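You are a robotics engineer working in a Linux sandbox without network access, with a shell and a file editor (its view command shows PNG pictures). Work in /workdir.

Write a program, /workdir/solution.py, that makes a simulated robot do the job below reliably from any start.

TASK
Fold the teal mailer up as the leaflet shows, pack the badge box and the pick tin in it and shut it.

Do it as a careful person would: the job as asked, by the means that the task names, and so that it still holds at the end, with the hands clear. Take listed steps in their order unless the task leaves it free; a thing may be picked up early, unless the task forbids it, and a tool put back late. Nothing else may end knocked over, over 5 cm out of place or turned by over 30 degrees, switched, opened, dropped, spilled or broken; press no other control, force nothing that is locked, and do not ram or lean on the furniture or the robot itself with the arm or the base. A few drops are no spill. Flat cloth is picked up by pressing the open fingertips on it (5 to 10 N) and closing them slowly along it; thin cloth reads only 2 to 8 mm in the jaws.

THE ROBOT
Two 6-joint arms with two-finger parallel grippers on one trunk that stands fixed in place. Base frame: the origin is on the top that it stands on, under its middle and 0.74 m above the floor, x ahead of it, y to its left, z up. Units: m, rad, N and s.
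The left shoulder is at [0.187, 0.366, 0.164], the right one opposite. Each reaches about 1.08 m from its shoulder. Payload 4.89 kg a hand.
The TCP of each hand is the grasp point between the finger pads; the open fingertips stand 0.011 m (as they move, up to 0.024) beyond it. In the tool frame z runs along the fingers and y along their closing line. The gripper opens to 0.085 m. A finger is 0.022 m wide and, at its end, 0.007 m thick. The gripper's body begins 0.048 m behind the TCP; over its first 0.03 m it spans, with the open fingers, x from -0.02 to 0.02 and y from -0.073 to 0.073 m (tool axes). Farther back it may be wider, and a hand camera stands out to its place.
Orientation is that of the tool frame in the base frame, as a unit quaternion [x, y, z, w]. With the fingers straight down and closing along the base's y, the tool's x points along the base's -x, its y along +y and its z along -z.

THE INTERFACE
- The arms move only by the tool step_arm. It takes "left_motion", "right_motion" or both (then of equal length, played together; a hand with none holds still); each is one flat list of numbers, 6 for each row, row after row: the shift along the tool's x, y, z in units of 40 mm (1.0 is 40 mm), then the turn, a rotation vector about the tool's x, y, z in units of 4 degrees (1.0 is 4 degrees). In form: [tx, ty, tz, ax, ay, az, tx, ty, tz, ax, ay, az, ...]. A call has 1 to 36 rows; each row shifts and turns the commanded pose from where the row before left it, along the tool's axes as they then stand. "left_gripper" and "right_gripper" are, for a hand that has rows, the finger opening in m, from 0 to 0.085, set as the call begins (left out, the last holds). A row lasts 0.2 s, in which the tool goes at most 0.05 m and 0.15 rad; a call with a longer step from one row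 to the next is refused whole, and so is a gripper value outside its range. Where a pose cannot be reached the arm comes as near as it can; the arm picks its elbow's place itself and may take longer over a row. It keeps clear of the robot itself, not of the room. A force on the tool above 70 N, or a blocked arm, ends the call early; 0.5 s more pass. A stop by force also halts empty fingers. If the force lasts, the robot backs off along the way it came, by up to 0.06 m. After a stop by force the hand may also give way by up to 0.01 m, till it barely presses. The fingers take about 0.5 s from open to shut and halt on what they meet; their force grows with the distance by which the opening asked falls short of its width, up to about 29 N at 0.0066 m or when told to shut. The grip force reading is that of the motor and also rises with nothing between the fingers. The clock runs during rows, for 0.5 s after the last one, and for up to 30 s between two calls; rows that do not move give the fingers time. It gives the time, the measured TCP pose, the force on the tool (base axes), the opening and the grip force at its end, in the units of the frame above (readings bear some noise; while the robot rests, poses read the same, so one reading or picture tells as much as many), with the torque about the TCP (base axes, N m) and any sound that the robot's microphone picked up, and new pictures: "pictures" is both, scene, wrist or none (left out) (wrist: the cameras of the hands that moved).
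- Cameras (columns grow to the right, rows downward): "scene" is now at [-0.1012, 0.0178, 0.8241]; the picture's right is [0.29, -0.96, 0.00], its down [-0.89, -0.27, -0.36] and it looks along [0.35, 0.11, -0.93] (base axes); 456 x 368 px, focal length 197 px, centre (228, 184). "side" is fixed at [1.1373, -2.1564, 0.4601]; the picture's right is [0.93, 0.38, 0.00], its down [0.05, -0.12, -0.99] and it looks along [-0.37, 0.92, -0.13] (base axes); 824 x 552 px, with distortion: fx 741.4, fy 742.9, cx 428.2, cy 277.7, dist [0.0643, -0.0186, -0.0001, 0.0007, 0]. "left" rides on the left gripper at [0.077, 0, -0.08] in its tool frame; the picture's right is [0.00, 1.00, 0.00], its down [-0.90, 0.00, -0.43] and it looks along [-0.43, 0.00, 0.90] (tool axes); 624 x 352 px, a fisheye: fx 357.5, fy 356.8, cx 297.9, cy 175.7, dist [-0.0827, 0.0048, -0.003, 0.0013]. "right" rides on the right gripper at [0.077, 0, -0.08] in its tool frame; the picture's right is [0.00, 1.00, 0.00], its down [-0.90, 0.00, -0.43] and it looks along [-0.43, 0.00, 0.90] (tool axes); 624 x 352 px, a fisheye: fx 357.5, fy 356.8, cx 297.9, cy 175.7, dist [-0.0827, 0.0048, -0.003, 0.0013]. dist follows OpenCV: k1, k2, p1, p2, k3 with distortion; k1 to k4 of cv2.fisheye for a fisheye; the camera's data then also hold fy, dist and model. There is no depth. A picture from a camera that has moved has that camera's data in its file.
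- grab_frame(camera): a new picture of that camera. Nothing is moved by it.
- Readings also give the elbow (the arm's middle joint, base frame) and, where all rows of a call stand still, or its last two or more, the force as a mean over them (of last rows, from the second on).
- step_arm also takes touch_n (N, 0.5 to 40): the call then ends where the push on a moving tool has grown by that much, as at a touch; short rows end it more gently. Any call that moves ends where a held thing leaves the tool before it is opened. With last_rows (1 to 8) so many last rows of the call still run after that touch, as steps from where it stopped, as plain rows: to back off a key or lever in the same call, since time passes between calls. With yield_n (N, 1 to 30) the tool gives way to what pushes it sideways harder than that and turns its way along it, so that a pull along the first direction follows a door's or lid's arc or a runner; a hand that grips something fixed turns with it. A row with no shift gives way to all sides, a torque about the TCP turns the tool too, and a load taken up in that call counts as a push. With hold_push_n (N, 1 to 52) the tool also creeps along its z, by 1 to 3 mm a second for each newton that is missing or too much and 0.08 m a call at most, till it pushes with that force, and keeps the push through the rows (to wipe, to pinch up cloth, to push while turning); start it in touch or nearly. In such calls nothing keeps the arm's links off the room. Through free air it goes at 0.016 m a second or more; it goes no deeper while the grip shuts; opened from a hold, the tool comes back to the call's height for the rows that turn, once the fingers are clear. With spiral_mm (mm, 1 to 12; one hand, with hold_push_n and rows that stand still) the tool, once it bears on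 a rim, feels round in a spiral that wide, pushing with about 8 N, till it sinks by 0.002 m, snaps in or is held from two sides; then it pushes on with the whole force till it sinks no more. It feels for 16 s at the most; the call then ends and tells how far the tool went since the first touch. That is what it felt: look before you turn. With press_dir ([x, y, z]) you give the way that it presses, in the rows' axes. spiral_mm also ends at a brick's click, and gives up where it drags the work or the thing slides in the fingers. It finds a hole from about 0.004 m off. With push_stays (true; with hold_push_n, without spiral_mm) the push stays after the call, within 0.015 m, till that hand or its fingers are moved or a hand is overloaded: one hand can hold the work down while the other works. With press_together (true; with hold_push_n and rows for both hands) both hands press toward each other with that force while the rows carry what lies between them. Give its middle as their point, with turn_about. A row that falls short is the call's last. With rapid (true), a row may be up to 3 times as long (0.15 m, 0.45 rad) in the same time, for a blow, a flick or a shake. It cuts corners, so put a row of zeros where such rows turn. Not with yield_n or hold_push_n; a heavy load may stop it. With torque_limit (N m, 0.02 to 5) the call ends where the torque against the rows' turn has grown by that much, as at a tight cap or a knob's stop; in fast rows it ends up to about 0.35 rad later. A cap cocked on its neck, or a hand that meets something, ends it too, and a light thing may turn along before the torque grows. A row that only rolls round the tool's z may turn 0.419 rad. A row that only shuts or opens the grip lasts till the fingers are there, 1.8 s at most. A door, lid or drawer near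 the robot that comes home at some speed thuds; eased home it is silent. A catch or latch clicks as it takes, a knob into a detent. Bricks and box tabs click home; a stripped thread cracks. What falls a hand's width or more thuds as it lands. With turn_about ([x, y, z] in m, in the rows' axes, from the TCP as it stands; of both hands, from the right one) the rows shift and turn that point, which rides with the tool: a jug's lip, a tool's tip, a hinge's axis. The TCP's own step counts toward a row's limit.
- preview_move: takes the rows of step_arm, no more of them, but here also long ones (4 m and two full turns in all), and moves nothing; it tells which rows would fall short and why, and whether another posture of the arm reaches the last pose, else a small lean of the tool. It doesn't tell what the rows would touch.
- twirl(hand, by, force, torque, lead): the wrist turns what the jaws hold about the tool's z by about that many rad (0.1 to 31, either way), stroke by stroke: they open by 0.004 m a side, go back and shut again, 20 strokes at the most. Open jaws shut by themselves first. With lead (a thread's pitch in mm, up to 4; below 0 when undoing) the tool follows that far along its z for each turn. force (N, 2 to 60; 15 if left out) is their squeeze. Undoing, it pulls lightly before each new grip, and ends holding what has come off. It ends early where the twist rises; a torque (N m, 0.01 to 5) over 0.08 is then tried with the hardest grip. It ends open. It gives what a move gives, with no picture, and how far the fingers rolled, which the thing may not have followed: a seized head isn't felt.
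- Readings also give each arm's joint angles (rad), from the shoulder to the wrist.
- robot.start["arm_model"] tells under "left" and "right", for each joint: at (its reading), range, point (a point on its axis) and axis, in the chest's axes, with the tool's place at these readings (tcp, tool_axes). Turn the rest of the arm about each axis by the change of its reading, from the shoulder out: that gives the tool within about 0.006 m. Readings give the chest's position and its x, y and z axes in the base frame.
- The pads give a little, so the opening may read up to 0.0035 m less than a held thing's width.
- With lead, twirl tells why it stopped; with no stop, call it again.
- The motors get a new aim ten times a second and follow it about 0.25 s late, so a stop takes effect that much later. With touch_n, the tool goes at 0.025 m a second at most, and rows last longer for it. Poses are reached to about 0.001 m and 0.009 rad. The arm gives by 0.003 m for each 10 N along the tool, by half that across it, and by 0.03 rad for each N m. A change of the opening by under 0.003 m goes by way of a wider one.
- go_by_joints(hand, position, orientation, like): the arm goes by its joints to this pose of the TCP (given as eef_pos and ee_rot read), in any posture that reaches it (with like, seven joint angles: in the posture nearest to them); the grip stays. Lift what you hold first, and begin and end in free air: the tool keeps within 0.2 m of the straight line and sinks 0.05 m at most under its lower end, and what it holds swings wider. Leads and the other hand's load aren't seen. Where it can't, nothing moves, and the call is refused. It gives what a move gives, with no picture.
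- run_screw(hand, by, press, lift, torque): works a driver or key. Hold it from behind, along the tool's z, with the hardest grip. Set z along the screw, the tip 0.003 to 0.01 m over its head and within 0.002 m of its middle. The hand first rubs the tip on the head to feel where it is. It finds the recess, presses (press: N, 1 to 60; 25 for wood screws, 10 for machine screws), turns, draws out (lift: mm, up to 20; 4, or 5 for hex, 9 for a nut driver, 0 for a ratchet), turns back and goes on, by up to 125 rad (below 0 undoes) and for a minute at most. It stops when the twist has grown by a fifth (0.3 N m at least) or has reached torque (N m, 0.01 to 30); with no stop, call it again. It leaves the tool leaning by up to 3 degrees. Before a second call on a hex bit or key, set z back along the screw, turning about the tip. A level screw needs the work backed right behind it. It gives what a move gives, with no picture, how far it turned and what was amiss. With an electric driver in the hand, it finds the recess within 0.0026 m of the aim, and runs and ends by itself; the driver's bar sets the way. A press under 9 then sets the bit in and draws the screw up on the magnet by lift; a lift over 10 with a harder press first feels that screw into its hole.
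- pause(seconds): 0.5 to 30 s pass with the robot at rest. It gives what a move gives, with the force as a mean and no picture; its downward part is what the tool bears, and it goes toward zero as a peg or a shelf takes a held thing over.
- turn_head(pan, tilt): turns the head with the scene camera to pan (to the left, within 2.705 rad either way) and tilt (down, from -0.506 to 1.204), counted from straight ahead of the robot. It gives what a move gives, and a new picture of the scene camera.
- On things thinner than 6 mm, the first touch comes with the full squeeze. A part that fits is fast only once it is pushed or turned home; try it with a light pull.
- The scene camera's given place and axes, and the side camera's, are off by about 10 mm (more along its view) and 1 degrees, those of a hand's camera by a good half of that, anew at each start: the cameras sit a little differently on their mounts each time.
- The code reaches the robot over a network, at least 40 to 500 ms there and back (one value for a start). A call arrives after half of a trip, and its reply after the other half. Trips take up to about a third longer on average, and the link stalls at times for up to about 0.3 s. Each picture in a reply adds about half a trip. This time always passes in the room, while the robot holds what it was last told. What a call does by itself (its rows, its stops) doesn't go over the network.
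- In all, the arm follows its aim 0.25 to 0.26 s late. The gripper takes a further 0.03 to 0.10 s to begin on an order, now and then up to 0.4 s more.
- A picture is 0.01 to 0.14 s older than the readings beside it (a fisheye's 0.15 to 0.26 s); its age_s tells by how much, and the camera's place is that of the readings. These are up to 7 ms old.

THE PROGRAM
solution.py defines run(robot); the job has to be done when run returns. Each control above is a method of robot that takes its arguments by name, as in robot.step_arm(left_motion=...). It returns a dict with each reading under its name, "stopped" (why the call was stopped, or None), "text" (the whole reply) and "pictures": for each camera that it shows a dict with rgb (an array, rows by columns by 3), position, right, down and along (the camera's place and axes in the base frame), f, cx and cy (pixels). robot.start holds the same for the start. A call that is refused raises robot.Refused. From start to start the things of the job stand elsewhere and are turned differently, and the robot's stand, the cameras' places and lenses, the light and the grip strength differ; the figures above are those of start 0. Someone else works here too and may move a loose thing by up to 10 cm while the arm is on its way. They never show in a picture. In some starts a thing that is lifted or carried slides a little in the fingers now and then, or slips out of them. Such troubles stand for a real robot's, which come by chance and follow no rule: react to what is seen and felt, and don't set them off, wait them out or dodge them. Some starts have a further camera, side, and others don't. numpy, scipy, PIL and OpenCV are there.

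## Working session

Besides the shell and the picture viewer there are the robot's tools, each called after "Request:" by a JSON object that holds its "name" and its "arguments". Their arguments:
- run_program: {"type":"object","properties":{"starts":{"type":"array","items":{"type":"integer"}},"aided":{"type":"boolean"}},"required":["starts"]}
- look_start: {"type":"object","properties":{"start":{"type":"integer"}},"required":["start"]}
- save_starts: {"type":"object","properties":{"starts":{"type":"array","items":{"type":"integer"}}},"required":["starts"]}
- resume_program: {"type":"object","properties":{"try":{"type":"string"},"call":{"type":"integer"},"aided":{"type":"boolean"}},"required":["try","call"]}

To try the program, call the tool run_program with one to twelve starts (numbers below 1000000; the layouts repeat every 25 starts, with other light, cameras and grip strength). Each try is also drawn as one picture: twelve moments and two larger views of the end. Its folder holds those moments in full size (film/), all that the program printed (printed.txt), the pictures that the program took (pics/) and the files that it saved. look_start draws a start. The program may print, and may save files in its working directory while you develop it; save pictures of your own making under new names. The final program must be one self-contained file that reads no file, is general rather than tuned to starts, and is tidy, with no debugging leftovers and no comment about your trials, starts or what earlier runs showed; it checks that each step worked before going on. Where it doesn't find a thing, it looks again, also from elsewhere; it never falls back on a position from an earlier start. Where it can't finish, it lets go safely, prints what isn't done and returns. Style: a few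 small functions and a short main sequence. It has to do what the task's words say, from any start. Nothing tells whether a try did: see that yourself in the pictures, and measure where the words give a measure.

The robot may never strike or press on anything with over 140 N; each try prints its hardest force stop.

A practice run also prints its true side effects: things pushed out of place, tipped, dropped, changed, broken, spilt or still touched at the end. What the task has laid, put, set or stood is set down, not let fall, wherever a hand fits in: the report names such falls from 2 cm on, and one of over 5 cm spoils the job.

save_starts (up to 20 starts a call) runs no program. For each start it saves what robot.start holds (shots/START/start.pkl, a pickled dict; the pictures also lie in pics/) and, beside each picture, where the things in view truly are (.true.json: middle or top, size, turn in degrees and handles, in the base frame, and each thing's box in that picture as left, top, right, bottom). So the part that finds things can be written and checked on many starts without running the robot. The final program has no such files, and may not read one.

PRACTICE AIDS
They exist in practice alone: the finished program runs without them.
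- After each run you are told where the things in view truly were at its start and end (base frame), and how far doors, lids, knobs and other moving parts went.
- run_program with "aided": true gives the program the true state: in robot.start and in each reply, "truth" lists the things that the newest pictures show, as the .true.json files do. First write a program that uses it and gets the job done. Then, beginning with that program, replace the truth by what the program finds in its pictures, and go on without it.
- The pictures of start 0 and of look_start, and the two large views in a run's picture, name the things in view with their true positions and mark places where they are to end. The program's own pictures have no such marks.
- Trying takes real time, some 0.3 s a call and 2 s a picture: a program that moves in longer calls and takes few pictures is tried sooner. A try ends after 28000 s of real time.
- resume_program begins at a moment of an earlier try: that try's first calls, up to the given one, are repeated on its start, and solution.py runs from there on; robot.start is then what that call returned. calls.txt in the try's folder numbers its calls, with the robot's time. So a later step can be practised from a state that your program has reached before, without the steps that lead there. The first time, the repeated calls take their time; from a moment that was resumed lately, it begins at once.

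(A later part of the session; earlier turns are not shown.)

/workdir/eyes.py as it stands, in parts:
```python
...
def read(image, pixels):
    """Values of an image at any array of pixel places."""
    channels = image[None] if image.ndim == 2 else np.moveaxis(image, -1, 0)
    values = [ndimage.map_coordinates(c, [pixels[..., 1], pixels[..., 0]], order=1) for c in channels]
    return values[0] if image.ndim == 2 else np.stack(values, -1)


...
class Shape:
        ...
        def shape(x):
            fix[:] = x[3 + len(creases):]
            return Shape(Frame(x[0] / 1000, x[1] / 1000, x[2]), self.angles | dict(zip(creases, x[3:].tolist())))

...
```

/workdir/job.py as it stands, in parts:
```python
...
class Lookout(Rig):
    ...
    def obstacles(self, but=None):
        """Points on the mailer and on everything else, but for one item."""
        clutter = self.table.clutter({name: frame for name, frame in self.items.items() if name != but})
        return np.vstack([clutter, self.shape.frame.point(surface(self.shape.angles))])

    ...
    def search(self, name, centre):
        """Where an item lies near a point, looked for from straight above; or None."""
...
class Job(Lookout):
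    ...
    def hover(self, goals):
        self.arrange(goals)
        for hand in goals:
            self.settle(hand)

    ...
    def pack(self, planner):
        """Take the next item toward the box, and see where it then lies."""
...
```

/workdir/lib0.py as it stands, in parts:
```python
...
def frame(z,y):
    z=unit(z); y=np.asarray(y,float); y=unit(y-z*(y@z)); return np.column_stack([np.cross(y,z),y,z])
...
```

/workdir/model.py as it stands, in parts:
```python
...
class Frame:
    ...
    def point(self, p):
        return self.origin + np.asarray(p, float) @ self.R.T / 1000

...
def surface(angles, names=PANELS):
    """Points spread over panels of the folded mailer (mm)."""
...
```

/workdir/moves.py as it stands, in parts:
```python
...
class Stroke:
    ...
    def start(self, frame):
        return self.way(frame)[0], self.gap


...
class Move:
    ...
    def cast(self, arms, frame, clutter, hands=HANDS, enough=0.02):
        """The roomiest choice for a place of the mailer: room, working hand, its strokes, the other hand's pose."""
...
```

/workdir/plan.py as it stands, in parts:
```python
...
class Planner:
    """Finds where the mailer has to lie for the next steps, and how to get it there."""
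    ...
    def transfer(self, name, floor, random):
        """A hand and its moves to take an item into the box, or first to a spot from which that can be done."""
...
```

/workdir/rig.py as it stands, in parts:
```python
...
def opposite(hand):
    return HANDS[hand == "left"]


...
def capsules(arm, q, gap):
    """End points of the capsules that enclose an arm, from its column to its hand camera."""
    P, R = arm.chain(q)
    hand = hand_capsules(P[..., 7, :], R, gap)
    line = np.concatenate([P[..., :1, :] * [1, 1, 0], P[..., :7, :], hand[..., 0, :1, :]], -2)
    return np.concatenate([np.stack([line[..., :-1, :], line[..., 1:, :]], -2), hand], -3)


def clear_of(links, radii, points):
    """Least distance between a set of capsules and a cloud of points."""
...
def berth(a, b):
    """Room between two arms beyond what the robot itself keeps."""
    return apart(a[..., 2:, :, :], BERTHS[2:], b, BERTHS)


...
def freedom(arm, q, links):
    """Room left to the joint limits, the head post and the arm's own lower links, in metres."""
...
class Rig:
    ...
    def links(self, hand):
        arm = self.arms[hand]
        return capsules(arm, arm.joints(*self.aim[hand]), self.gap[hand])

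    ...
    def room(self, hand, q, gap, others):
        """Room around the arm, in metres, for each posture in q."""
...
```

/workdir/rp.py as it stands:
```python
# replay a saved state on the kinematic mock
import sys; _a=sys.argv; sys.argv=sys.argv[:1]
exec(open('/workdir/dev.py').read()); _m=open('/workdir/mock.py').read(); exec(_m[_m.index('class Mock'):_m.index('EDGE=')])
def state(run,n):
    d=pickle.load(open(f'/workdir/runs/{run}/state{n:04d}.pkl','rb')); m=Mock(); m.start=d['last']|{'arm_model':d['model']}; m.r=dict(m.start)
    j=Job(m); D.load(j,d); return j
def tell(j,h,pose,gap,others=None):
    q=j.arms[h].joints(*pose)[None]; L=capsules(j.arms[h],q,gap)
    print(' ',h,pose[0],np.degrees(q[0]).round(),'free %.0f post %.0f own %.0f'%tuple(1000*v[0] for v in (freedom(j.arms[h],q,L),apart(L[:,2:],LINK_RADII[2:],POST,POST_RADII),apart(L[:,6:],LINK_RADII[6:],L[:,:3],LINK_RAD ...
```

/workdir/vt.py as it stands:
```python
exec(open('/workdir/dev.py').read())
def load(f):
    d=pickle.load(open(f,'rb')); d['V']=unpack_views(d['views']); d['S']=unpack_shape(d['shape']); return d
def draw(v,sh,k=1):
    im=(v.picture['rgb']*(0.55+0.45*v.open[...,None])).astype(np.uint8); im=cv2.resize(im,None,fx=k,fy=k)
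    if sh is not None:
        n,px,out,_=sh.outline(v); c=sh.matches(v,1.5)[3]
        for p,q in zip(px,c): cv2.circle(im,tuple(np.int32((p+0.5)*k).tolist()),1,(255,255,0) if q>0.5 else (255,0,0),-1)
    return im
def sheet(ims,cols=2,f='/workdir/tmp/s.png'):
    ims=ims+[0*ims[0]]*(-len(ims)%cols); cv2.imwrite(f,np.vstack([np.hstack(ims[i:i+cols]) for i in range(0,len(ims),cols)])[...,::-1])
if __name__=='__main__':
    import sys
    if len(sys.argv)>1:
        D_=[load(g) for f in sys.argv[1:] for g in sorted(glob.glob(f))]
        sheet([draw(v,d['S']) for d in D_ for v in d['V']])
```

View /workdir/tmp/s.png

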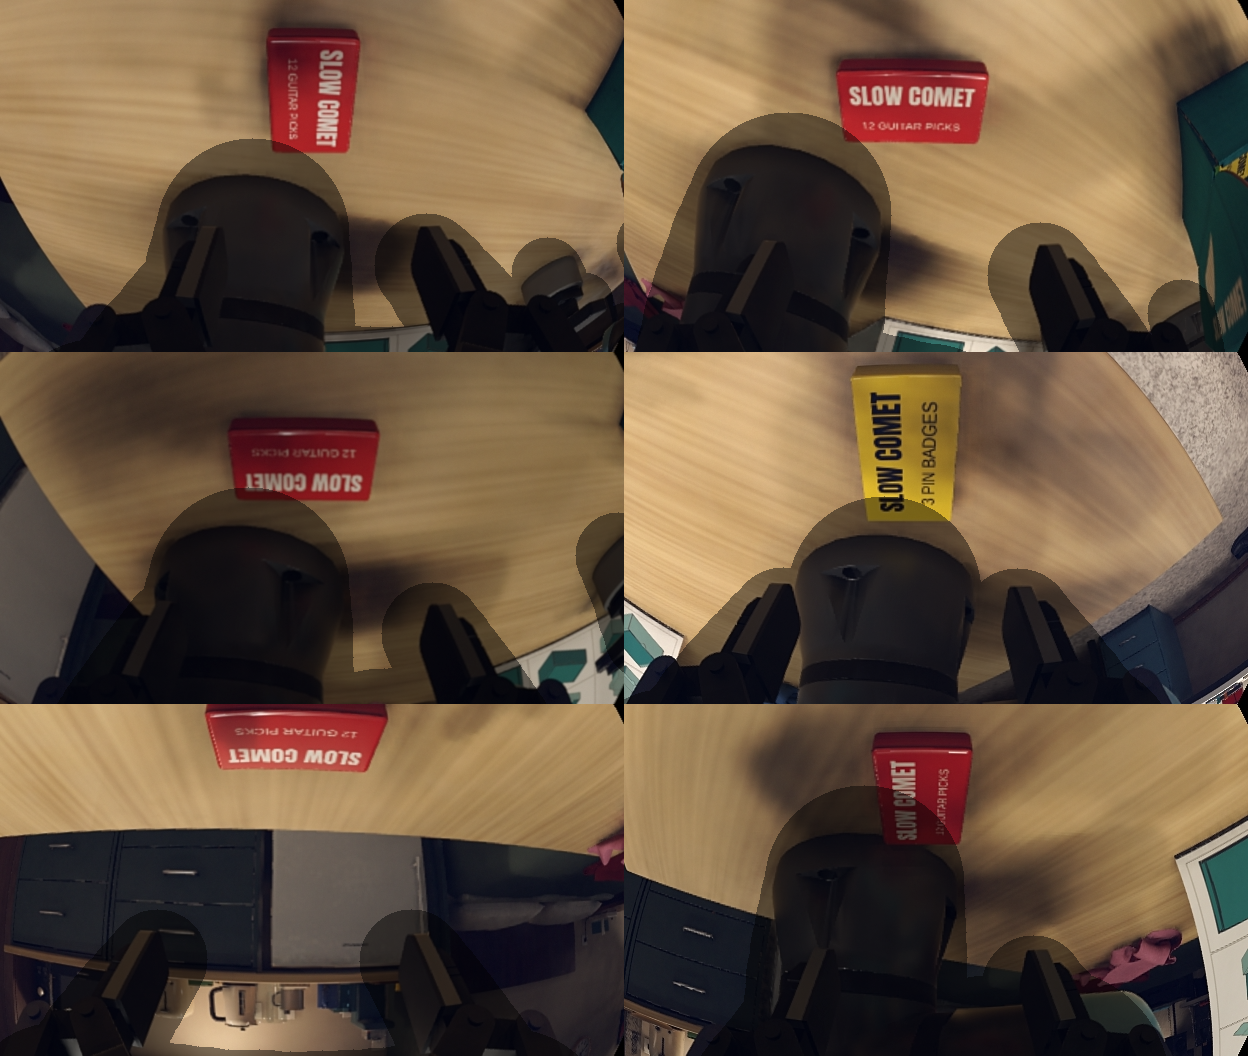

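```bash
cd /workdir; for s in 410 718 1024; do echo == $s; cut -c1-330 runs/082_start$s/printed.txt | grep -n -A8 " pack " | head -12; done; echo; awk '/=== call 522/,0' runs/082_start410/log.txt | head -30;  grep -n "=== call" runs/082_start1024/log.txt | tail -2; tail -22 runs/082_start1024/log.txt
```

```text
== 410
17:484 pack badge l (0.244 -0.337 83) to box -> 88% () err(-1.4 0.4 -0.0) packed 1 badge(1 -7 12 0 0) pick (270 175 8 40 0)
18-522 ? pick  l (0.089 0.283 124) to (0.200 0.320 150) [the pick tin is not where the hand can pick it up] packed 1 badge(1 -7 12 0 0) pick (270 175 8 40 0)
19-Not done: wing+, wing- and what follows.
20-[the pick tin cannot be found]
21-real 1951 sim 1237 calls 565
== 718
17:496 pack badge r (0.196 0.215 76) to box -> 85% () err(0.1 0.0 -0.1) F82/85 packed 1 badge(-1 -7 12 0 0) pick (467 391 8 18 0)
18:526 pack pick  r (0.257 -0.541 62) to (0.360 -0.600 82) [the arms did not get to their places] -> 86% () err(0.3 0.0 -0.0) F82/85 packed 1 badge(-1 -7 12 0 0) pick (482 410 8 -63 0)
19:565 pack pick  r (0.261 -0.582 162) to box [the pick tin has slipped out of the fingers] -> 84% () err(0.3 -0.2 -0.2) F82/85 packed 2 badge(-1 -8 12 0 0) pick (-11 -22 28 11 0)
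20-595 w+ r54 -> 82% (31) err(0.0 0.2 -0.1) F82/85 w+=93
21-616 w- l30 -> 82% (37) err(-0.1 -0.8 -0.3) F82/85 w-=95
22-641 bend l23 -> 74% (26) err(0.4 -0.3 0.0) tuck31/35 F82/85 tuck=31
23-666 bend l16 -> 79% (27) err(0.0 -0.1 0.3) F82/85 tuck=32
24-692 bend l18 -> 78% (27) err(-0.5 -0.2 0.1) F82/85 tuck=31
25-717 bend l17 -> 74% (26) err(0.3 -0.2 0.2) F82/85 tuck=32
26-744 bend l16 -> 80% (26) err(-0.3 -0.8 -0.0) F82/85 tuck=32
27-771 bend l17 -> 77% (26) err(0.1 0.1 -0.3) F82/85 tuck=35
== 1024
16:482 pack badge l (0.151 -0.266 11) to (0.230 -0.360 155) -> 95% () err(-0.7 1.6 0.2) packed 0 badge(-205 119 9 54 0) pick (448 -64 8 22 0)
17-514 slide l115 -> 95% () err(-0.9 0.9 0.3) (0.297 -0.104 91)
18-530 ? badge l (0.231 -0.361 155) to box [the arms did not get to their places] NOFIT 0% () err(28.7 -51.4 -3.2) tuck13/47 lid1/51 F85/91 w+0/-4 B86/83 NOFIT 2% () err(29.0 -51.3 -3.1) lid1/51 w+0/-4 F85/91 NOFIT 1% () err(28.9 -51.4 -3.1) lid1/51 F85/91 tuck13/47 w+0/-4 packed 0 badge(-255 71 9 64 0) pick (420 8 8 32 0)
19:Not done: pack and what follows.
20-[the mailer could not be measured]
21-real 2044 sim 1370 calls 600

=== call 522
pick  l (0.089 0.283 124) to (0.200 0.320 150)
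[the pick tin is not where the hand can pick it up]
packed 1 badge(1 -7 12 0 0) pick (270 175 8 40 0)
  now (0.225 0.005 83) F=85 B=85 tuck=12 L+ L- t=1237 cpu=6
[the pick tin cannot be found]
290:=== call 514
300:=== call 530
=== call 514
l115
  plan 0 None
  521 0 l (79 -14 48) g36 F(1 1 15)  
  522 1 l (79 -15 47) g9 F(1 1 12)  
  523 2 l (111 -25 46) g9 F(-4 3 11) i+=93 t+=87 M(33 1 -9 1)
  524 3 l (114 -24 111) g30 F(-0 -0 -1)  M(35 3 -10 0)
-> 95% () err(-0.9 0.9 0.3)
  fit 0.9s true B=86 tuck=12 eF+=89 o+=90 t+=86 i+=93 eF-=89 o-=90 t-=90 i-=89
  now (0.297 -0.104 91) F=85 B=86 tuck=13 L+ L- t=1256 cpu=14
=== call 530
badge l (0.231 -0.361 155) to box
[the arms did not get to their places]
NOFIT 0% () err(28.7 -51.4 -3.2) tuck13/47 lid1/51 F85/91 w+0/-4 B86/83
  fit 1.1s true F=91 B=83 lid=51 tuck=47 eF+=90 w+=-4 o+=90 t+=90 i+=90 eF-=90 t-=91 i-=88
NOFIT 2% () err(29.0 -51.3 -3.1) lid1/51 w+0/-4 F85/91
  fit 1.1s true F=91 B=84 lid=51 eF+=90 w+=-4 t+=90 eF-=90 eB-=89 o-=90 t-=91 i-=88
NOFIT 1% () err(28.9 -51.4 -3.1) lid1/51 F85/91 tuck13/47 w+0/-4
  fit 1.0s true F=91 B=84 lid=51 tuck=47 eF+=90 w+=-4 o+=90 i+=90 eF-=90 eB-=89 o-=90 t-=91 i-=88
packed 0 badge(-255 71 9 64 0) pick (420 8 8 32 0)
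  now (0.297 -0.104 91) F=85 B=86 tuck=13 L+ L- t=1370 cpu=6
[the mailer could not be measured]
```

```bash
cd /workdir; ls runs/082_start1024/ | head -20 | tr '\n' ' '; echo; sed -n '529,560p' runs/082_start1024/calls.txt | cut -c1-260; ls runs/082_start1024/film
```

```text
calls.txt film film.png log.txt pics printed.txt solution.py state0054.pkl state0071.pkl state0105.pkl state0137.pkl state0168.pkl state0190.pkl state0216.pkl state0233.pkl state0260.pkl state0278.pkl state0300.pkl state0351.pkl state0393.pkl 
529 1256.5 s grab_frame
530 1256.9 s grab_frame
531 1262.5 s step_arm
532 1268.1 s step_arm
533 1269.1 s step_arm
534 1270.0 s step_arm
535 1271.4 s step_arm
536 1279.6 s step_arm
537 1281.7 s step_arm
538 1282.9 s step_arm
539 1284.9 s step_arm
540 1285.8 s step_arm
541 1286.8 s step_arm
542 1287.8 s step_arm
543 1288.8 s step_arm
544 1289.8 s step_arm
545 1292.2 s step_arm
546 1293.4 s step_arm
547 1294.4 s step_arm
548 1295.4 s step_arm
549 1296.8 s step_arm
550 1299.9 s step_arm
551 1300.9 s step_arm
552 1301.9 s step_arm
553 1303.1 s pause
554 1303.4 s grab_frame
555 1303.8 s grab_frame
556 1310.9 s step_arm
557 1312.0 s step_arm
558 1313.0 s step_arm
559 1314.0 s step_arm
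560 1315.2 s step_arm
00_0s.png
01_50s.png
02_98s.png
03_126s.png
04_226s.png
05_328s.png
06_456s.png
07_635s.png
08_886s.png
09_1037s.png
10_1219s.png
11_1371s.png
```

```bash
cd /workdir; awk '/=== call 526/,/=== call 595/' runs/082_start718/log.txt | cut -c1-220; sed -n '535,548p' runs/082_start718/calls.txt | cut -c1-200
```

```text
=== call 526
pick  r (0.257 -0.541 62) to (0.360 -0.600 82)
  544 - r (1 -0 105) g68 F(0 0 1)  
  547 - r (-0 0 35) g68 F(0 0 0)  
  548 - r (1 2 10) g68 F(0 -1 -0)  
  549 - r (1 1 9) g54 F(-0 1 1)  
  550 - r (-0 1 9) g46 F(1 -1 -1)  
  551 - r (1 0 90) g46 F(-0 0 0)  
    stopped: stopped in row 17 (right hand): the held thing left the tool; the commanded pose is now the measured one
[the arms did not get to their places]
-> 86% () err(0.3 0.0 -0.0) F82/85
  fit 0.4s true F=85 B=84 tuck=12 eF+=89 t+=84 i+=95 eF-=89 o-=90 t-=91 i-=88
packed 1 badge(-1 -7 12 0 0) pick (482 410 8 -63 0)
  now (0.316 0.048 -135) F=82 B=84 tuck=13 L+ L- t=1121 cpu=2
=== call 565
pick  r (0.261 -0.582 162) to box
  572 - r (0 1 106) g69 F(-1 1 -0)  
  575 - r (-1 1 34) g69 F(1 0 1)  
  576 - r (2 1 8) g69 F(-0 0 -0)  
  577 - r (1 1 8) g54 F(1 -0 0)  
  578 - r (0 1 9) g46 F(-1 0 0)  
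  579 - r (2 1 88) g46 F(-0 -0 -0)  
    stopped: stopped in row 1 (right hand): the held thing left the tool; the commanded pose is now the measured one
[the pick tin has slipped out of the fingers]
-> 84% () err(0.3 -0.2 -0.2) F82/85
  fit 0.4s true F=85 B=85 tuck=12 eF+=89 t+=84 eF-=89 eB-=89 o-=90 t-=91 i-=88
packed 2 badge(-1 -8 12 0 0) pick (-11 -22 28 11 0)
  now (0.316 0.048 -135) F=82 B=84 tuck=14 L+ L- t=1177 cpu=1
=== call 595
535 1064.5 s step_arm
536 1065.5 s pause
537 1065.6 s grab_frame
538 1065.7 s grab_frame
539 1073.6 s step_arm
540 1075.2 s step_arm
541 1080.5 s step_arm
542 1081.6 s pause
543 1081.7 s grab_frame
544 1082.5 s step_arm
545 1083.7 s step_arm
546 1084.5 s step_arm
547 1085.2 s step_arm
548 1086.8 s step_arm
```

```bash
cd /workdir; ls runs/082_start718 | grep -v pkl; tail -5 runs/082_start718/printed.txt | cut -c1-400; tail -3 runs/082_start718/calls.txt; grep -l "held thing" runs/082_*/log.txt; grep -c "held thing" runs/082_*/log.txt
```

```text
calls.txt
film
film.png
log.txt
pics
printed.txt
solution.py
744 bend l16 -> 80% (26) err(-0.3 -0.8 -0.0) F82/85 tuck=32
771 bend l17 -> 77% (26) err(0.1 0.1 -0.3) F82/85 tuck=35
Not done: bend and what follows.
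[the step 'bend' does not succeed]
real 2426 sim 1519 calls 795
793 1519.0 s pause
794 1519.1 s grab_frame
795 1519.2 s grab_frame
runs/082_start1024/log.txt
runs/082_start103/log.txt
runs/082_start1106/log.txt
runs/082_start1213/log.txt
runs/082_start309/log.txt
runs/082_start410/log.txt
runs/082_start617/log.txt
runs/082_start718/log.txt
runs/082_start819/log.txt
runs/082_start920/log.txt
runs/082_start1024/log.txt:3
runs/082_start103/log.txt:1
runs/082_start1106/log.txt:1
runs/082_start1213/log.txt:4
runs/082_start205/log.txt:0
runs/082_start309/log.txt:3
runs/082_start410/log.txt:1
runs/082_start511/log.txt:0
runs/082_start617/log.txt:2
runs/082_start718/log.txt:3
runs/082_start819/log.txt:2
runs/082_start920/log.txt:1
```

```bash
cd /workdir; export OMP_NUM_THREADS=1 OPENBLAS_NUM_THREADS=1; cat mock.py | head -60; cat lab.py
```

```text
# kinematic stand-in for the robot and perfect eyes, to test planning offline:  python mock.py 0 1 2 ...
exec(open('/workdir/lab.py').read())
import copy,sys,traceback,contextlib
LAY=pickle.load(open('/workdir/tmp/layouts.pkl','rb'))
class Mock:
    class Refused(Exception): pass
    def __init__(s,n=4):
        s.start=pickle.load(open(f'/workdir/shots/{n}/start.pkl','rb')); s.r=dict(s.start); s.t=0
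    def pause(s,seconds): s.t+=seconds; return s.r
    def step_arm(s,**k):
        r=dict(s.r); r['stopped']=None; r['text']='heard: click, click' if k.get('hold_push_n')==35 else ''
        for h in HANDS:
            if h+'_motion' not in k: continue
            p=np.array(r[h+'_eef_pos']); R=Rotation.from_quat(r[h+'_ee_rot']).as_matrix()
            rows=np.reshape(k[h+'_motion'],(-1,6))
            for row in rows: p=p+R@row[:3]*0.04; R=R@Rotation.from_rotvec(row[3:]*np.radians(4)).as_matrix()
            r[h+'_eef_pos']=p; r[h+'_ee_rot']=Rotation.from_matrix(R).as_quat(); r[h+'_finger_gap']=k[h+'_gripper']; r[h+'_force']=[0,0,0]
            s.t+=0.2*len(rows)+0.6
        if k.get('touch_n')==3: r['stopped']='touch'
        s.r=r; return r
EDGE=[.37,.39,.47,.32,.49,.36,.41,.36,.49,.32,.31,.74,.35,.39,.43,.37,.39,.33,.75,0,0,.44,.41,.36,.33]
def fake_table(n):
    t=Table.__new__(Table); L={11:(.55,-.146,-96),18:(.563,-.179,-83)}.get(n,(EDGE[n]-0.68,0,90))
    t.inset=np.maximum(0,np.min([GRID[...,0]-EDGE[n]+0.8,EDGE[n]-0.01-GRID[...,0],0.6-abs(GRID[...,1]-L[1])],0))
    if n in(19,20): t.inset,L=pickle.load(open(f'/workdir/tmp/table{n}.pkl','rb'))
    t.leaflet=Frame(*L); t.tall=t.leaflet.point(tent(13,15)); t.covered=np.zeros(GRID.shape[:2],bool); return t
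def item_in(view,name,table,centre,radius,floor=0): return view.items.get(name)
Shape.stays_in=lambda s,v:True; Shape.evidence=lambda s,v,n:99
class J(Job):
    def survey(s):
        T=LAY[s.n][1]; s.table=fake_table(s.n); fr=lambda t:Frame(*t['centre'][:2],t['yaw'])
        s.shape=Shape(fr(T['teal mailer']),dict(FLAT)); s.items={k:fr(T[k]) for k in ITEMS}; s.fence(s.table.tall)
    def calibrate(s):
        for azimuth, lean in ((45, -15), (135, 10), (90, -15), (0, 10))*s.looks:
            s.watch_from((azimuth, azimuth + 180),s.shape.frame.point((0, 50, 0)) + 0.08 * heading(X, azimuth + 6 * lean, Y), lean, 0.45)
    def view(s,h): return s
    def watch(s,*a): return Job.watch(s,*a) if s.looks else [s]
    def arrange(s,goals):
        t=time.process_time()
        try: Job.arrange(s,goals)
        except Stuck: s.log.append('@'+traceback.extract_stack()[-3].name); c=copy.copy(s); c.__dict__={k:v for k,v in s.__dict__.items() if not callable(v)}; pickle.dump((c,goals),open(f'/workdir/tmp/stuck{s.n}.pkl','wb')); raise
        t=time.process_time()-t
        if t>5: s.log.append(f'[route {t:.0f}s]')
    def measure(s,views,guesses,changed):
        g=guesses[-1]; d=s.random.normal(0,1,3)*([0.004,0.004,1] if g.frame is not guesses[0].frame else [0.002,0.002,0.7]); A=dict(g.angles)
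        if any('ear' in c for c in changed): A[changed[0].split()[0]]=75
        if A['lid']==16: A['lid']=3
        if A['lid']==92 and 'shut' not in s.done: A|={'lid':36,'tuck':68}
        s.shape=Shape(Frame(*(np.array(xyy(g.frame))+d)),A); return True
    def holds(s,h): return True
    def carry(s,name,hand,pick,put,goal):
        Job.carry(s,name,hand,pick,put,goal); s.items[name]=goal if abs(pick.plans[0][0].poses[0][1][1,0])<0.1 else Frame(*goal.origin[:2],goal.yaw+90); s.log.append(f'{name[:5]}:{hand[0]}'+('' if goal is s.shape.frame else ff(goal)))
    def recover(s,why):
        s.log.append(f'[STUCK {why}]')
        if sum('STUCK' in l for l in s.log)>1: raise Stuck('twice')
        with contextlib.redirect_stdout(None): Job.recover(s,'')
    def perform(s,move):
        c=move.cast(s.arms,s.shape.frame,s.table.clutter(s.items)); s.log.append(f'{c[1][0]}{c[0]*1000:.0f}'); Job.perform(s,move)
def one(n,looks=1,seed=0):
    j=J(Mock(n)); j.n=n; j.log=[]; j.looks=looks; j.random=np.random.default_rng(seed); t0=time.process_time(); done=j.done
import itertools, cv2, time, pickle
from scipy import ndimage
from functools import partial
from contextlib import suppress
for _f in('kin','rig','model','moves','eyes','table','plan','job'): exec(compile(open(f'/workdir/{_f}.py').read(),_f+'.py','exec'))
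np.set_printoptions(precision=3,suppress=True,linewidth=200)
_st=pickle.load(open('/workdir/shots/4/start.pkl','rb'))
ARMS={h:Arm(_st['arm_model'][h],np.array(_st['chest position'])) for h in HANDS}
FLAT=dict.fromkeys(CREASES,0)
def fv(v,k=0): return '('+' '.join(f'{x:.{k}f}' for x in v)+')'
def xyy(f): return (*f.origin[:2],f.yaw)
def ff(f): return f'({f.origin[0]:.3f} {f.origin[1]:.3f} {(f.yaw+180)%360-180:.0f})'
def why(move,frame,plans=None):
    for h in HANDS:
        for i,(p,R,gap) in enumerate(move.keys):
            if plans and i not in plans: continue
            A=ARMS[h]; q=A.joints(frame.point(p*1000),frame.R@R); L=capsules(A,q,gap); card=move.standing
            lim=np.minimum(q-A.range[:,0],A.range[:,1]-q); low=(L[...,2].min(-1)-LINK_RADII)[:,BULKY].min(-1); cd=clear_of(L[:,3:8],LINK_RADII[3:8],frame.point(card[card[:,2]>70]))
            print(h,i,'nan',np.isnan(q).any(1).sum(),'lim',np.degrees(np.nanmin(lim,0)).round(),'jump',np.degrees(np.nanmax(abs(np.diff(q,axis=0)))).round(),'post %.0f own %.0f low %.0f@%d card %.0f'%(1000*np.nanmin(apart(L[:,2:],LINK_RADII[2:],POST,POST_RADII)),1000*np.nanmin(apart(L[:,6:],LINK_RADII[6:],L[:,:3],LINK_RADII[:3])),1000*np.nanmin(low),np.nanargmin(low),1000*np.nanmin(cd)))
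EARS=FLAT|{'front':75,'back':75,'lid':3,'tuck':12}|{w+' ear'+m:86 for w in('front','back') for m in'+-'}
def pairs(move,frame,top=3):
    out=[]
    for h in HANDS:
        o=ARMS[opposite(h)]; p,R=move.holds.tcp; qo=o.joints(frame.point(p*1000),frame.R@R); Lo=capsules(o,qo,0); fo=freedom(o,qo,Lo)
        for i,(p,R,gap) in enumerate(move.keys):
            A=ARMS[h]; q=A.joints(frame.point(p*1000),frame.R@R); L=capsules(A,q,gap)
            if freedom(A,q,L).min()<0: continue
            for j in np.flatnonzero(fo>0):
                d=apart(L[:,2:],LINK_RADII[2:],Lo[j,2:],LINK_RADII[2:]); k=d.argmin()
                c=min(((apart(L[k,a:a+1],LINK_RADII[a:a+1],Lo[j,b:b+1],LINK_RADII[b:b+1]),a,b) for a in range(2,13) for b in range(2,13)))
                out.append((round(1000*d.min()),h,i,'key',k,fv(p[k]*1000),'caps',c[1:],'hold',fv(move.holds.poses[j][0]),fv(move.holds.poses[j][1][:,0],1),fv(-move.holds.poses[j][1][:2,2],2),round(1000*fo[j])))
    for o in sorted(out,reverse=True)[:top]: print(*o)
```

```bash
cd /workdir; export OMP_NUM_THREADS=1 OPENBLAS_NUM_THREADS=1; cat > tmp/p2.py <<'E'
exec(open('/workdir/rp.py').read())
j=state('082_start1024',530)
print(ff(j.shape.frame),{k:ff(v) for k,v in j.items.items()}, j.aim['left'][0], j.aim['right'][0])
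old=Rig.travel
def travel(s,hand,q,goal,gap):
    others=s.links(opposite(hand)); r=s.room(hand,q,gap,others); L=capsules(s.arms[hand],q,gap)
    card=s.shape.frame.point(s.shape.frame and surface(s.shape.angles))
    print(hand,len(q),'from',np.degrees(q[0]).round(),'to',np.degrees(q[-1]).round(),'room %.0f'%(1000*r.min()),'card',fv([min(999,1000*clear_of(L[:,i:i+1],LINK_RADII[i:i+1],card).min()) for i in range(13)]),'berth %.0f'%(1000*berth(L,others).min()),'free %.0f'%(1000*freedom(s.arms[hand],q,L).min()))
    return old(s,hand,q,goal,gap)
Rig.travel=travel
pl=Planner(j.arms,j.table,j.items,j.shape.frame,j.shape.angles)
hand,pick,put,goal=pl.transfer('badge box',3,j.random)
place,j.things=j.items['badge box'],j.obstacles('badge box')
c=pick.cast(j.arms,place,j.things,[hand]); print(hand,c[0]); plan=c[2]
j.hover({hand:plan[0].start(place)})
E
python tmp/p2.py; python - <<'E'
import cv2,numpy as np
a=[cv2.imread(f'/workdir/runs/082_start1024/film/{f}') for f in('10_1219s.png','11_1371s.png')]
print(a[0].shape); cv2.imwrite('/workdir/tmp/s.png',np.hstack(a))
E
```

```text
(0.297 -0.104 91) {'badge box': '(0.231 -0.361 155)', 'pick tin': '(0.285 0.309 124)'} [0.433 0.046 0.338] [ 0.438 -0.242  0.338]
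left 0.018341337744381292
left 67 from [  20.    5.   86.   79.   67. -120.] to [  68.   46.   58.  104.   90. -137.] room 1 card (999 999 999 999 999 999 999 162 114 82 75 137 156) berth 1 free 29
right 71 from [  -3.   -5.   94.   69.   74. -141.] to [  5. -12.  75.  63.  90.   0.] room 2 card (999 999 999 999 999 999 999 999 999 999 999 999 999) berth 2 free 110
(400, 640, 3)
```

View /workdir/tmp/s.png

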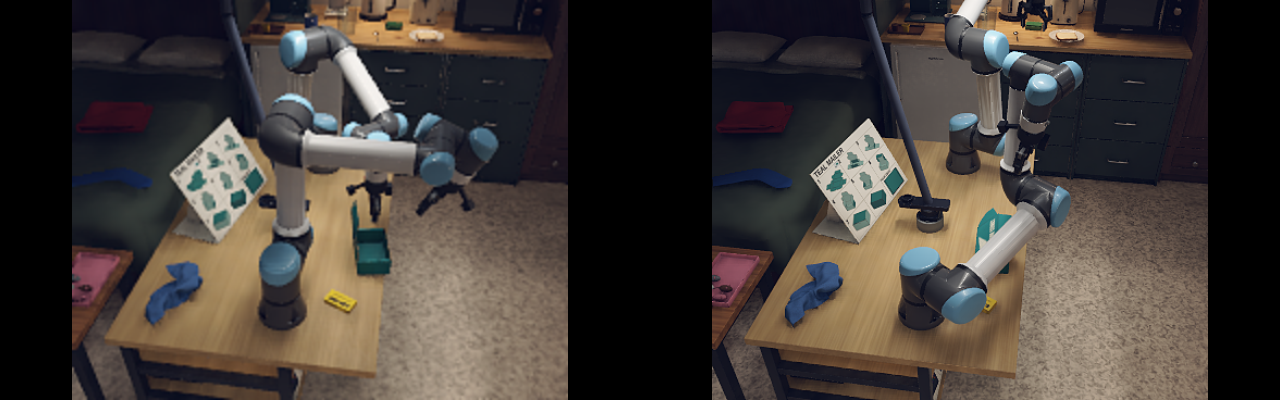

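```bash
cd /workdir; export OMP_NUM_THREADS=1 OPENBLAS_NUM_THREADS=1; ls runs/082_start1024/v05*pkl runs/082_start1024/v06*pkl; ls runs/082_start1024/pics | tail -30 | tr '\n' ' '; cat > tmp/p1.py <<'E'
import sys; sys.argv=sys.argv[:1]
exec(open('/workdir/vt.py').read().split("if __name__")[0])
d=load(glob.glob('runs/082_start1024/v0600*pack.pkl')[0]); print([v['hand'][0] for v in d['views']])
for v in d['views']: print(v['hand'],v['pic']['position'],v['links'][3].round(3).tolist())
sheet([draw(v,None) for v in d['V'][:6]])
E
python tmp/p1.py
```

```text
runs/082_start1024/v0514_33look.pkl
runs/082_start1024/v0514_34pack.pkl
runs/082_start1024/v0520_35hover.pkl
runs/082_start1024/v0530_36look.pkl
runs/082_start1024/v0572_37look.pkl
runs/082_start1024/v0583_38look.pkl
runs/082_start1024/v0600_39look.pkl
runs/082_start1024/v0600_40pack.pkl
538_left.json 538_left.png 559_left.json 559_left.png 564_left.json 564_left.png 565_right.json 565_right.png 572_left.json 572_left.png 581_left.json 581_left.png 582_right.json 582_right.png 607_left.json 607_left.png 608_right.json 608_right.png 624_left.json 624_left.png 625_right.json 625_right.png 635_left.json 635_left.png 636_right.json 636_right.png 653_left.json 653_left.png 654_right.json 654_right.png ['l', 'r', 'l', 'r']
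left [ 0.393 -0.255  0.376] [[0.176, 0.139, 0.49], [0.264, 0.239, 0.49]]
right [ 0.215 -0.384  0.474] [[-0.245, -0.33, 0.476], [-0.225, -0.463, 0.476]]
left [ 0.598 -0.087  0.377] [[0.2, 0.17, 0.506], [0.272, 0.283, 0.506]]
right [ 0.358 -0.032  0.494] [[-0.022, -0.312, 0.589], [0.043, -0.429, 0.589]]
```

View /workdir/tmp/s.png

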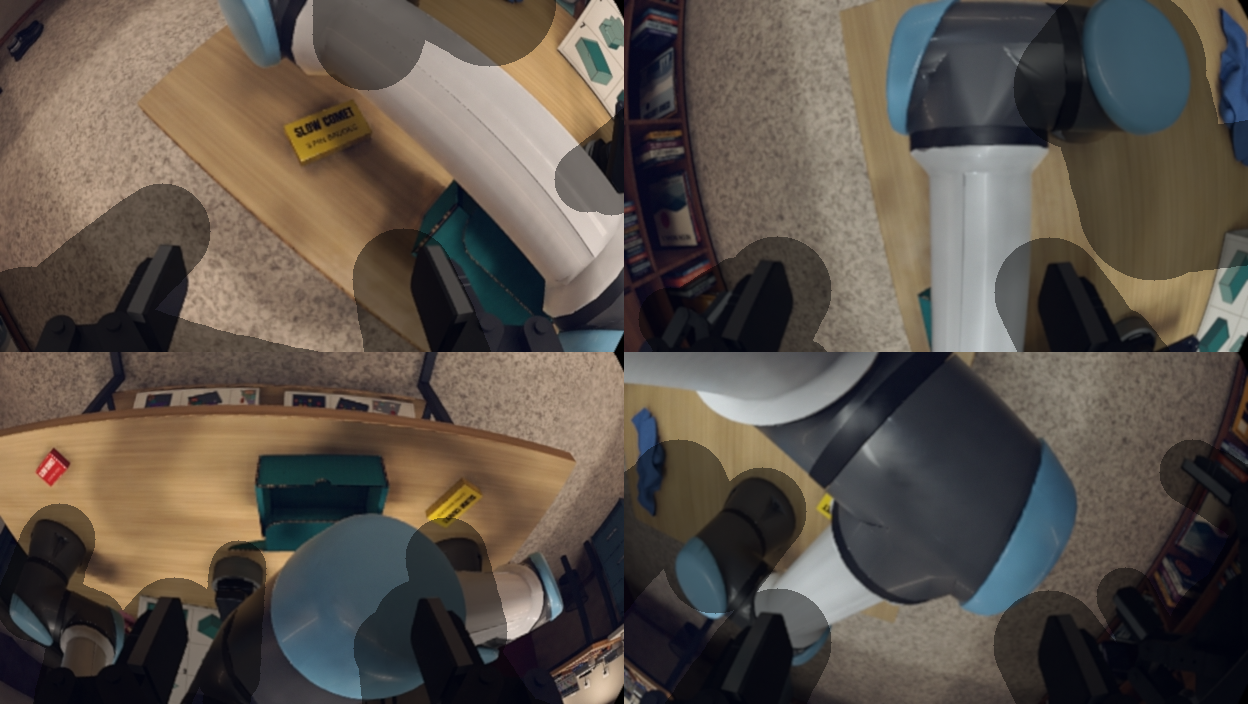

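```bash
cd /workdir; cut -c1-250 runs/082_start205/printed.txt; awk '/=== call/{n++} n>=2 && n<=4' runs/082_start205/log.txt | cut -c1-200 | head -70
```

```text
survey 10 (0.272 0.134 125) err(0.6 -3.7 0.6) leaflet (-0.217 0.140 87) badge(0.190 -0.262 168) pick (0.278 0.385 112) pan (-170 170) (-170 170) | cal 8 err(-0.5 0.2 -0.0) (97 98 97 97 94 97 97 96)
54 slide r23 -> 97% () err(-0.4 -0.0 0.2) (0.279 0.112 142)
72 tuck r33 -> 97% (60) err(-0.5 0.3 0.1) tuck=45
102 B r18 -> 70% (2) err(-1.3 0.4 -0.3) tuck45/5 o-0/-3 F0/4 w-0/-11 w+0/-9 B=9 tuck=45
131 B r15 MOVED? err(-8.4 -4.6 5.0) tuck45/2 o-0/-6 lid0/56 w-0/-11 w+0/-8 F0/4 B9/5 [the mailer has been moved] -> 75% (2) err(-0.5 0.7 0.1) F0/4 o-0/-4 tuck45/1 w+0/-8 B=10 tuck=45
146 ? r44 NOFIT 66% () err(-0.7 0.1 -0.1) o-0/-4 F0/4 tuck45/1 w-0/-11 w+0/-8 NOFIT 68% () err(-0.7 0.2 -0.1) tuck45/1 w+0/-8 lid0/69 F0/4 B10/5 o-0/-4 NOFIT 69% () err(-0.7 0.2 -0.1) w-0/-11 tuck45/1 F0/4 o-0/-4 lid0/69 B10/5
Not done: back and what follows.
[the mailer could not be measured]
real 716 sim 496 calls 178
=== call 72
r33
  plan 0 ('(0 125 6)', '(1.0 -0.0 0.1)', '(-0.15 -0.15)')
  80 - l (-0 126 10) g0 F(-0 0 -1)  
  81 - l (-0 125 3) g0 F(11 -1 40)  
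  82 0 r (-1 284 3) g0 F(-0 -0 0)  
  83 1 r (-0 284 1) g0 F(-0 0 0)  
  84 2 r (0 282 -1) g0 F(0 0 0)  
  85 3 r! (0 279 -0) g0 F(0 -0 1)  
  86 4 r (1 276 -0) g0 F(2 16 8)  
  87 5 r (0 259 40) g0 F(-2 9 5) tuck=48 
  88 6 r (-1 290 35) g0 F(-1 0 -0) tuck=20 
  90 7 r (-0 284 2) g0 F(-0 1 -1)  
  91 8 r (0 246 33) g0 F(0 3 1) tuck=66 
  92 9 r (1 220 40) g0 F(-0 3 -1) tuck=97 
  94 10 r (0 274 71) g0 F(-0 -0 0) tuck=48 
-> 97% (60) err(-0.5 0.3 0.1)
  fit 0.8s true 
  now (0.280 0.112 142) tuck=45 t=276 cpu=2
=== call 102
r18
  plan 1 ('(-137 -20 10)', '(0.9 -0.1 0.4)', '(-0.39 -0.39)')
  110 - l (-138 -19 13) g0 F(-0 -0 1)  
  111 - l (-138 -20 6) g0 F(10 4 41) i-=3 t-=-2 
  112 0 r (-0 232 11) g56 F(1 -0 -0)  
  113 1 r (1 221 8) g38 F(-0 0 -0) tuck=60 
  114 2 r (-0 213 7) g20 F(0 2 1) tuck=77 M(1 -2 -1 0)
  115 3 r (-1 212 8) g3 F(-2 -3 1) tuck=89 
  116 4 r (-0 129 149) g4 F(-2 1 2) B=-5 F=10 lid=55 o-=-18 t-=-0 tuck=24 M(-8 -20 -3 16)
  117 5 r (1 129 223) g40 F(0 1 0) B=-0 F=6 lid=43 o-=-11 tuck=6 M(-11 -25 -6 22)
  118 6 r (-0 18 50) g0 F(1 -4 20) B=21 F=4 lid=141 o-=-0 w+=-4 w-=-8 M(-4 -19 -5 0)
  120 7 r (-0 17 43) g0 F(0 -2 14) lid=146 w+=-22 w-=-26 M(-4 -19 -5 0)
  123 8 r (0 138 232) g0 F(-1 0 -0) B=9 F=6 lid=90 o-=-11 w+=-9 w-=-11 M(-12 -26 -6 23)
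-> 70% (2) err(-1.3 0.4 -0.3) tuck45/5 o-0/-3 F0/4 w-0/-11 w+0/-9
  fit 0.8s true F=4 tuck=5 w+=-9 w-=-11 o-=-3
  now (0.299 0.123 137) B=9 tuck=45 t=353 cpu=2
=== call 131
r15
  plan 1 ('(-137 -20 10)', '(0.9 -0.1 0.4)', '(-0.39 -0.39)')
MOVED? err(-8.4 -4.6 5.0) tuck45/2 o-0/-6 lid0/56 w-0/-11 w+0/-8 F0/4 B9/5
[the mailer has been moved]
-> 75% (2) err(-0.5 0.7 0.1) F0/4 o-0/-4 tuck45/1 w+0/-8
  fit 2.3s true F=4 w+=-8 o-=-4
  now (0.280 0.102 128) B=10 tuck=45 t=388 cpu=3
```

```bash
cd /workdir; python - <<'E'
import glob,re
for d in sorted(glob.glob('runs/08[0-2]_*'))+sorted(glob.glob('runs/07[0-9]_*')):
    try: P=open(d+'/printed.txt').read().splitlines(); L=open(d+'/log.txt').read().split('=== call ')
    except Exception: continue
    for p in P:
        if re.match(r'\d+ B ',p):
            blk=next(b for b in L if b.startswith(p.split()[0]+'\n')).splitlines()
            print(d[5:],blk[2].strip()[:70],'|',p.split(')')[-1][-40:])
            for l in blk:
                if re.match(r'\s+\d+ [45] ',l) or ' - ' in l and 'F(' in l and abs(int(re.search(r'F\(\S+ \S+ (\S+)\)',l).group(1)))>20: print('      ',l.strip()[4:150])
E
```

```text
080_start0 plan 1 ('(-137 -20 10)', '(-0.9 -0.1 -0.4)', '(-0.39 0.39)') |  B=86 tuck=14 eB+=-11 eB-=-11
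       - r (-137 -20 7) g0 F(-5 -0 42)
       4 l (1 128 150) g3 F(0 -0 -1) B=59 lid=4 tuck=26
       5 l (0 129 223) g40 F(0 -0 1) B=43 lid=1 tuck=12
080_start1 plan 1 ('(-137 -20 7)', '(-0.9 0.0 -0.4)', '(-0.36 0.00)') |  tuck14/11 B=86 tuck=14 eB+=-11 eB-=-11
       - r (-136 -19 6) g0 F(-7 1 43)
       4 l (1 127 151) g3 F(4 3 7) B=58 lid=7 tuck=26
       5 l (-1 128 224) g40 F(0 -0 -0) B=43 lid=1 tuck=11
080_start11 plan 1 ('(-137 -20 7)', '(-0.9 0.0 -0.4)', '(-0.36 0.00)') |  B=83 tuck=15 eB+=-11 eB-=-11
       - l (-137 -19 6) g0 F(4 -11 41)
       4 r (2 131 148) g3 F(-4 4 5) B=58 lid=5 tuck=28
       5 r (1 129 221) g40 F(-2 0 -1) B=43 lid=1 tuck=13
080_start2 plan 0 ('(-137 -20 7)', '(-0.9 0.0 -0.4)', '(-0.36 0.00)') |  B=86 tuck=13 eB+=-11 eB-=-11
        r (-137 -20 5) g0 F(-4 7 41)
       4 l (-0 127 147) g3 F(4 2 5) B=58 lid=5 tuck=27
       5 l (-2 129 221) g40 F(1 -0 -0) B=43 lid=1 tuck=12
080_start20 plan 3 ('(137 -20 10)', '(-0.9 -0.1 0.4)', '(0.39 -0.39)') |  B=86 tuck=13 eB+=-11 eB-=-11
       - r (137 -20 7) g0 F(-12 -4 41)
       4 l (-1 131 146) g3 F(-3 2 4) B=57 lid=6 tuck=27
       5 l (-0 130 220) g40 F(0 -1 -0) B=43 lid=1 tuck=11
080_start4 plan 3 ('(137 -20 10)', '(0.9 0.1 -0.4)', '(0.39 -0.39)') |  tuck15/12 B=86 tuck=15 eB+=-11 eB-=-11
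       - l (136 -21 7) g0 F(4 8 41)
       4 r (-0 132 146) g3 F(-0 0 -1) B=58 lid=4 tuck=28
       5 r (-1 130 222) g40 F(1 0 0) B=44 lid=1 tuck=13
082_start1024 plan 0 ('(137 -20 10)', '(0.6 0.7 -0.4)', '(0.54 -0.00)') |  B=87 tuck=12 eB+=-14 eB-=-14
       - l (137 -20 7) g0 F(-0 -10 42)
       4 r (0 129 146) g3 F(0 3 4) B=58 lid=5 tuck=26
       5 r (1 128 220) g40 F(0 -0 -0) B=44 lid=1 tuck=12
082_start103 plan 1 ('(-137 -20 7)', '(-0.9 0.0 -0.4)', '(-0.36 0.00)') |  B=86 tuck=12 eB+=-13 eB-=-13
       - r (-137 -20 6) g0 F(-6 5 41)
       4 l (0 129 149) g3 F(2 1 0) B=58 i-=3 lid=4 tuck=27 M(1 -2 0 0)
       5 l (-0 129 224) g40 F(1 1 -0) B=43 lid=1 tuck=11 M(1 -2 0 0)
082_start1106 plan 1 ('(-137 -20 7)', '(-0.9 0.0 -0.4)', '(-0.36 0.00)') |  B=86 tuck=13 eB+=-12 eB-=-12
       - r (-138 -20 6) g0 F(-5 6 42)
       4 l (1 132 147) g3 F(2 1 2) B=57 i-=2 lid=4 tuck=28 M(-0 -2 -1 1)
       5 l (1 132 223) g40 F(-0 0 0) B=43 lid=1 tuck=11 M(-0 -2 -1 0)
082_start1213 plan 0 ('(-137 -20 10)', '(-0.9 -0.1 -0.4)', '(-0.39 0.39)') |  B=86 tuck=14 eB+=-13 eB-=-13
       - r (-137 -20 6) g0 F(-4 -0 41)
       4 l (1 127 148) g3 F(-1 -0 -1) B=59 lid=4 tuck=26
       5 l (0 130 222) g40 F(1 0 -0) B=44 lid=1 tuck=12
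082_start205 plan 1 ('(-137 -20 10)', '(0.9 -0.1 0.4)', '(-0.39 -0.39)') | 5 o-0/-3 F0/4 w-0/-11 w+0/-9 B=9 tuck=45
       - l (-138 -20 6) g0 F(10 4 41) i-=3 t-=-2
       4 r (-0 129 149) g4 F(-2 1 2) B=-5 F=10 lid=55 o-=-18 t-=-0 tuck=24 M(-8 -20 -3 16)
       5 r (1 129 223) g40 F(0 1 0) B=-0 F=6 lid=43 o-=-11 tuck=6 M(-11 -25 -6 22)
082_start205 plan 1 ('(-137 -20 10)', '(0.9 -0.1 0.4)', '(-0.39 -0.39)') | F0/4 o-0/-4 tuck45/1 w+0/-8 B=10 tuck=45
082_start309 plan 0 ('(-137 -20 10)', '(-0.6 0.7 -0.4)', '(-0.54 0.00)') |  B=86 tuck=12 eB+=-13 eB-=-13
       - r (-137 -20 7) g0 F(0 -10 42)
       4 l (0 129 146) g3 F(-4 4 7) B=57 lid=7 tuck=26
       5 l (0 129 220) g40 F(-1 -0 -1) B=44 lid=1 tuck=12
082_start410 plan 0 ('(-137 -20 10)', '(-0.6 0.7 -0.4)', '(-0.54 0.00)') |  B=87 tuck=12 eB+=-13 eB-=-14
       - r (-136 -20 6) g0 F(-2 -10 41)
       4 l (-1 129 147) g3 F(-2 4 6) B=58 lid=6 tuck=26
       5 l (-0 129 220) g40 F(1 -1 0) B=44 lid=1 tuck=12
082_start511 plan 3 ('(137 -20 10)', '(-0.9 -0.1 0.4)', '(0.39 -0.39)') |  B=87 tuck=12 eB+=-14 eB-=-14
       - r (137 -20 6) g0 F(-12 -2 42)
       4 l (0 129 146) g3 F(2 2 3) B=58 lid=5 tuck=26
       5 l (2 129 220) g40 F(-1 1 0) B=44 lid=1 tuck=12
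082_start617 plan 5 ('(137 -20 7)', '(0.9 0.0 -0.4)', '(0.36 -0.00)') |  tuck15/12 B=86 tuck=15 eB+=-14 eB-=-13
       - l (136 -20 6) g0 F(9 -1 42)
       4 r (2 129 150) g3 F(-5 3 4) B=58 lid=5 tuck=26
       5 r (0 131 224) g40 F(0 0 1) B=44 lid=1 tuck=12
082_start718 plan 1 ('(137 -20 10)', '(0.9 0.1 -0.4)', '(0.39 -0.39)') |  B=86 tuck=12 eB+=-13 eB-=-14
       - r (138 -20 6) g0 F(2 5 41)
       4 l (-1 128 150) g3 F(-4 2 5) B=59 lid=5 tuck=26
       5 l (-1 128 223) g40 F(0 -0 -1) B=43 lid=1 tuck=12
082_start819 plan 0 ('(137 -20 7)', '(0.9 0.0 -0.4)', '(0.36 -0.00)') |  B=86 tuck=11 eB+=-13 eB-=-13
       - l (137 -20 6) g0 F(1 11 41)
       4 r (-1 129 147) g3 F(2 1 1) B=58 lid=4 tuck=27 M(0 -2 0 0)
       5 r (-0 129 221) g40 F(-0 0 -0) B=43 lid=1 tuck=10 M(0 -2 0 0)
082_start920 plan 0 ('(137 -20 10)', '(-0.9 -0.1 0.4)', '(0.39 -0.39)') |  B=86 tuck=13 eB+=-13 eB-=-14
       - r (137 -20 6) g0 F(-12 -2 43)
       4 l (-0 129 146) g3 F(-3 2 5) B=58 i+=2 lid=6 tuck=27
       5 l (-1 128 218) g40 F(-0 1 -0) B=43 lid=1 tuck=12
076_start19 plan 0 ('(-137 -20 7)', '(-0.9 0.0 -0.4)', '(-0.36 0.00)') |  B=87 tuck=12
       - r (-136 -20 6) g0 F(-8 -3 42)
       4 l (-1 127 148) g3 F(2 1 2) B=59 lid=5 tuck=26
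       5 l (-0 127 222) g40 F(-0 -0 0) B=44 lid=1 tuck=12
076_start4 plan 3 ('(137 -20 10)', '(0.9 0.1 -0.4)', '(0.39 -0.39)') |  B=86 tuck=10
        l (137 -20 7) g0 F(3 6 40)
       4 r (1 129 146) g3 F(0 3 4) B=58 lid=5 tuck=27
       5 r (1 129 220) g40 F(-0 -0 0) B=43 lid=1 tuck=11
076_start9 plan 5 ('(137 -20 7)', '(0.9 0.0 -0.4)', '(0.36 -0.00)') |  tuck9/12 w+-4/0 B=87 tuck=12
       - l (136 -20 6) g0 F(7 0 41)
       4 r (-1 129 148) g3 F(-1 -0 -1) B=58 lid=4 tuck=27
       5 r (-1 130 224) g40 F(-0 -0 0) B=43 lid=1 tuck=12
```

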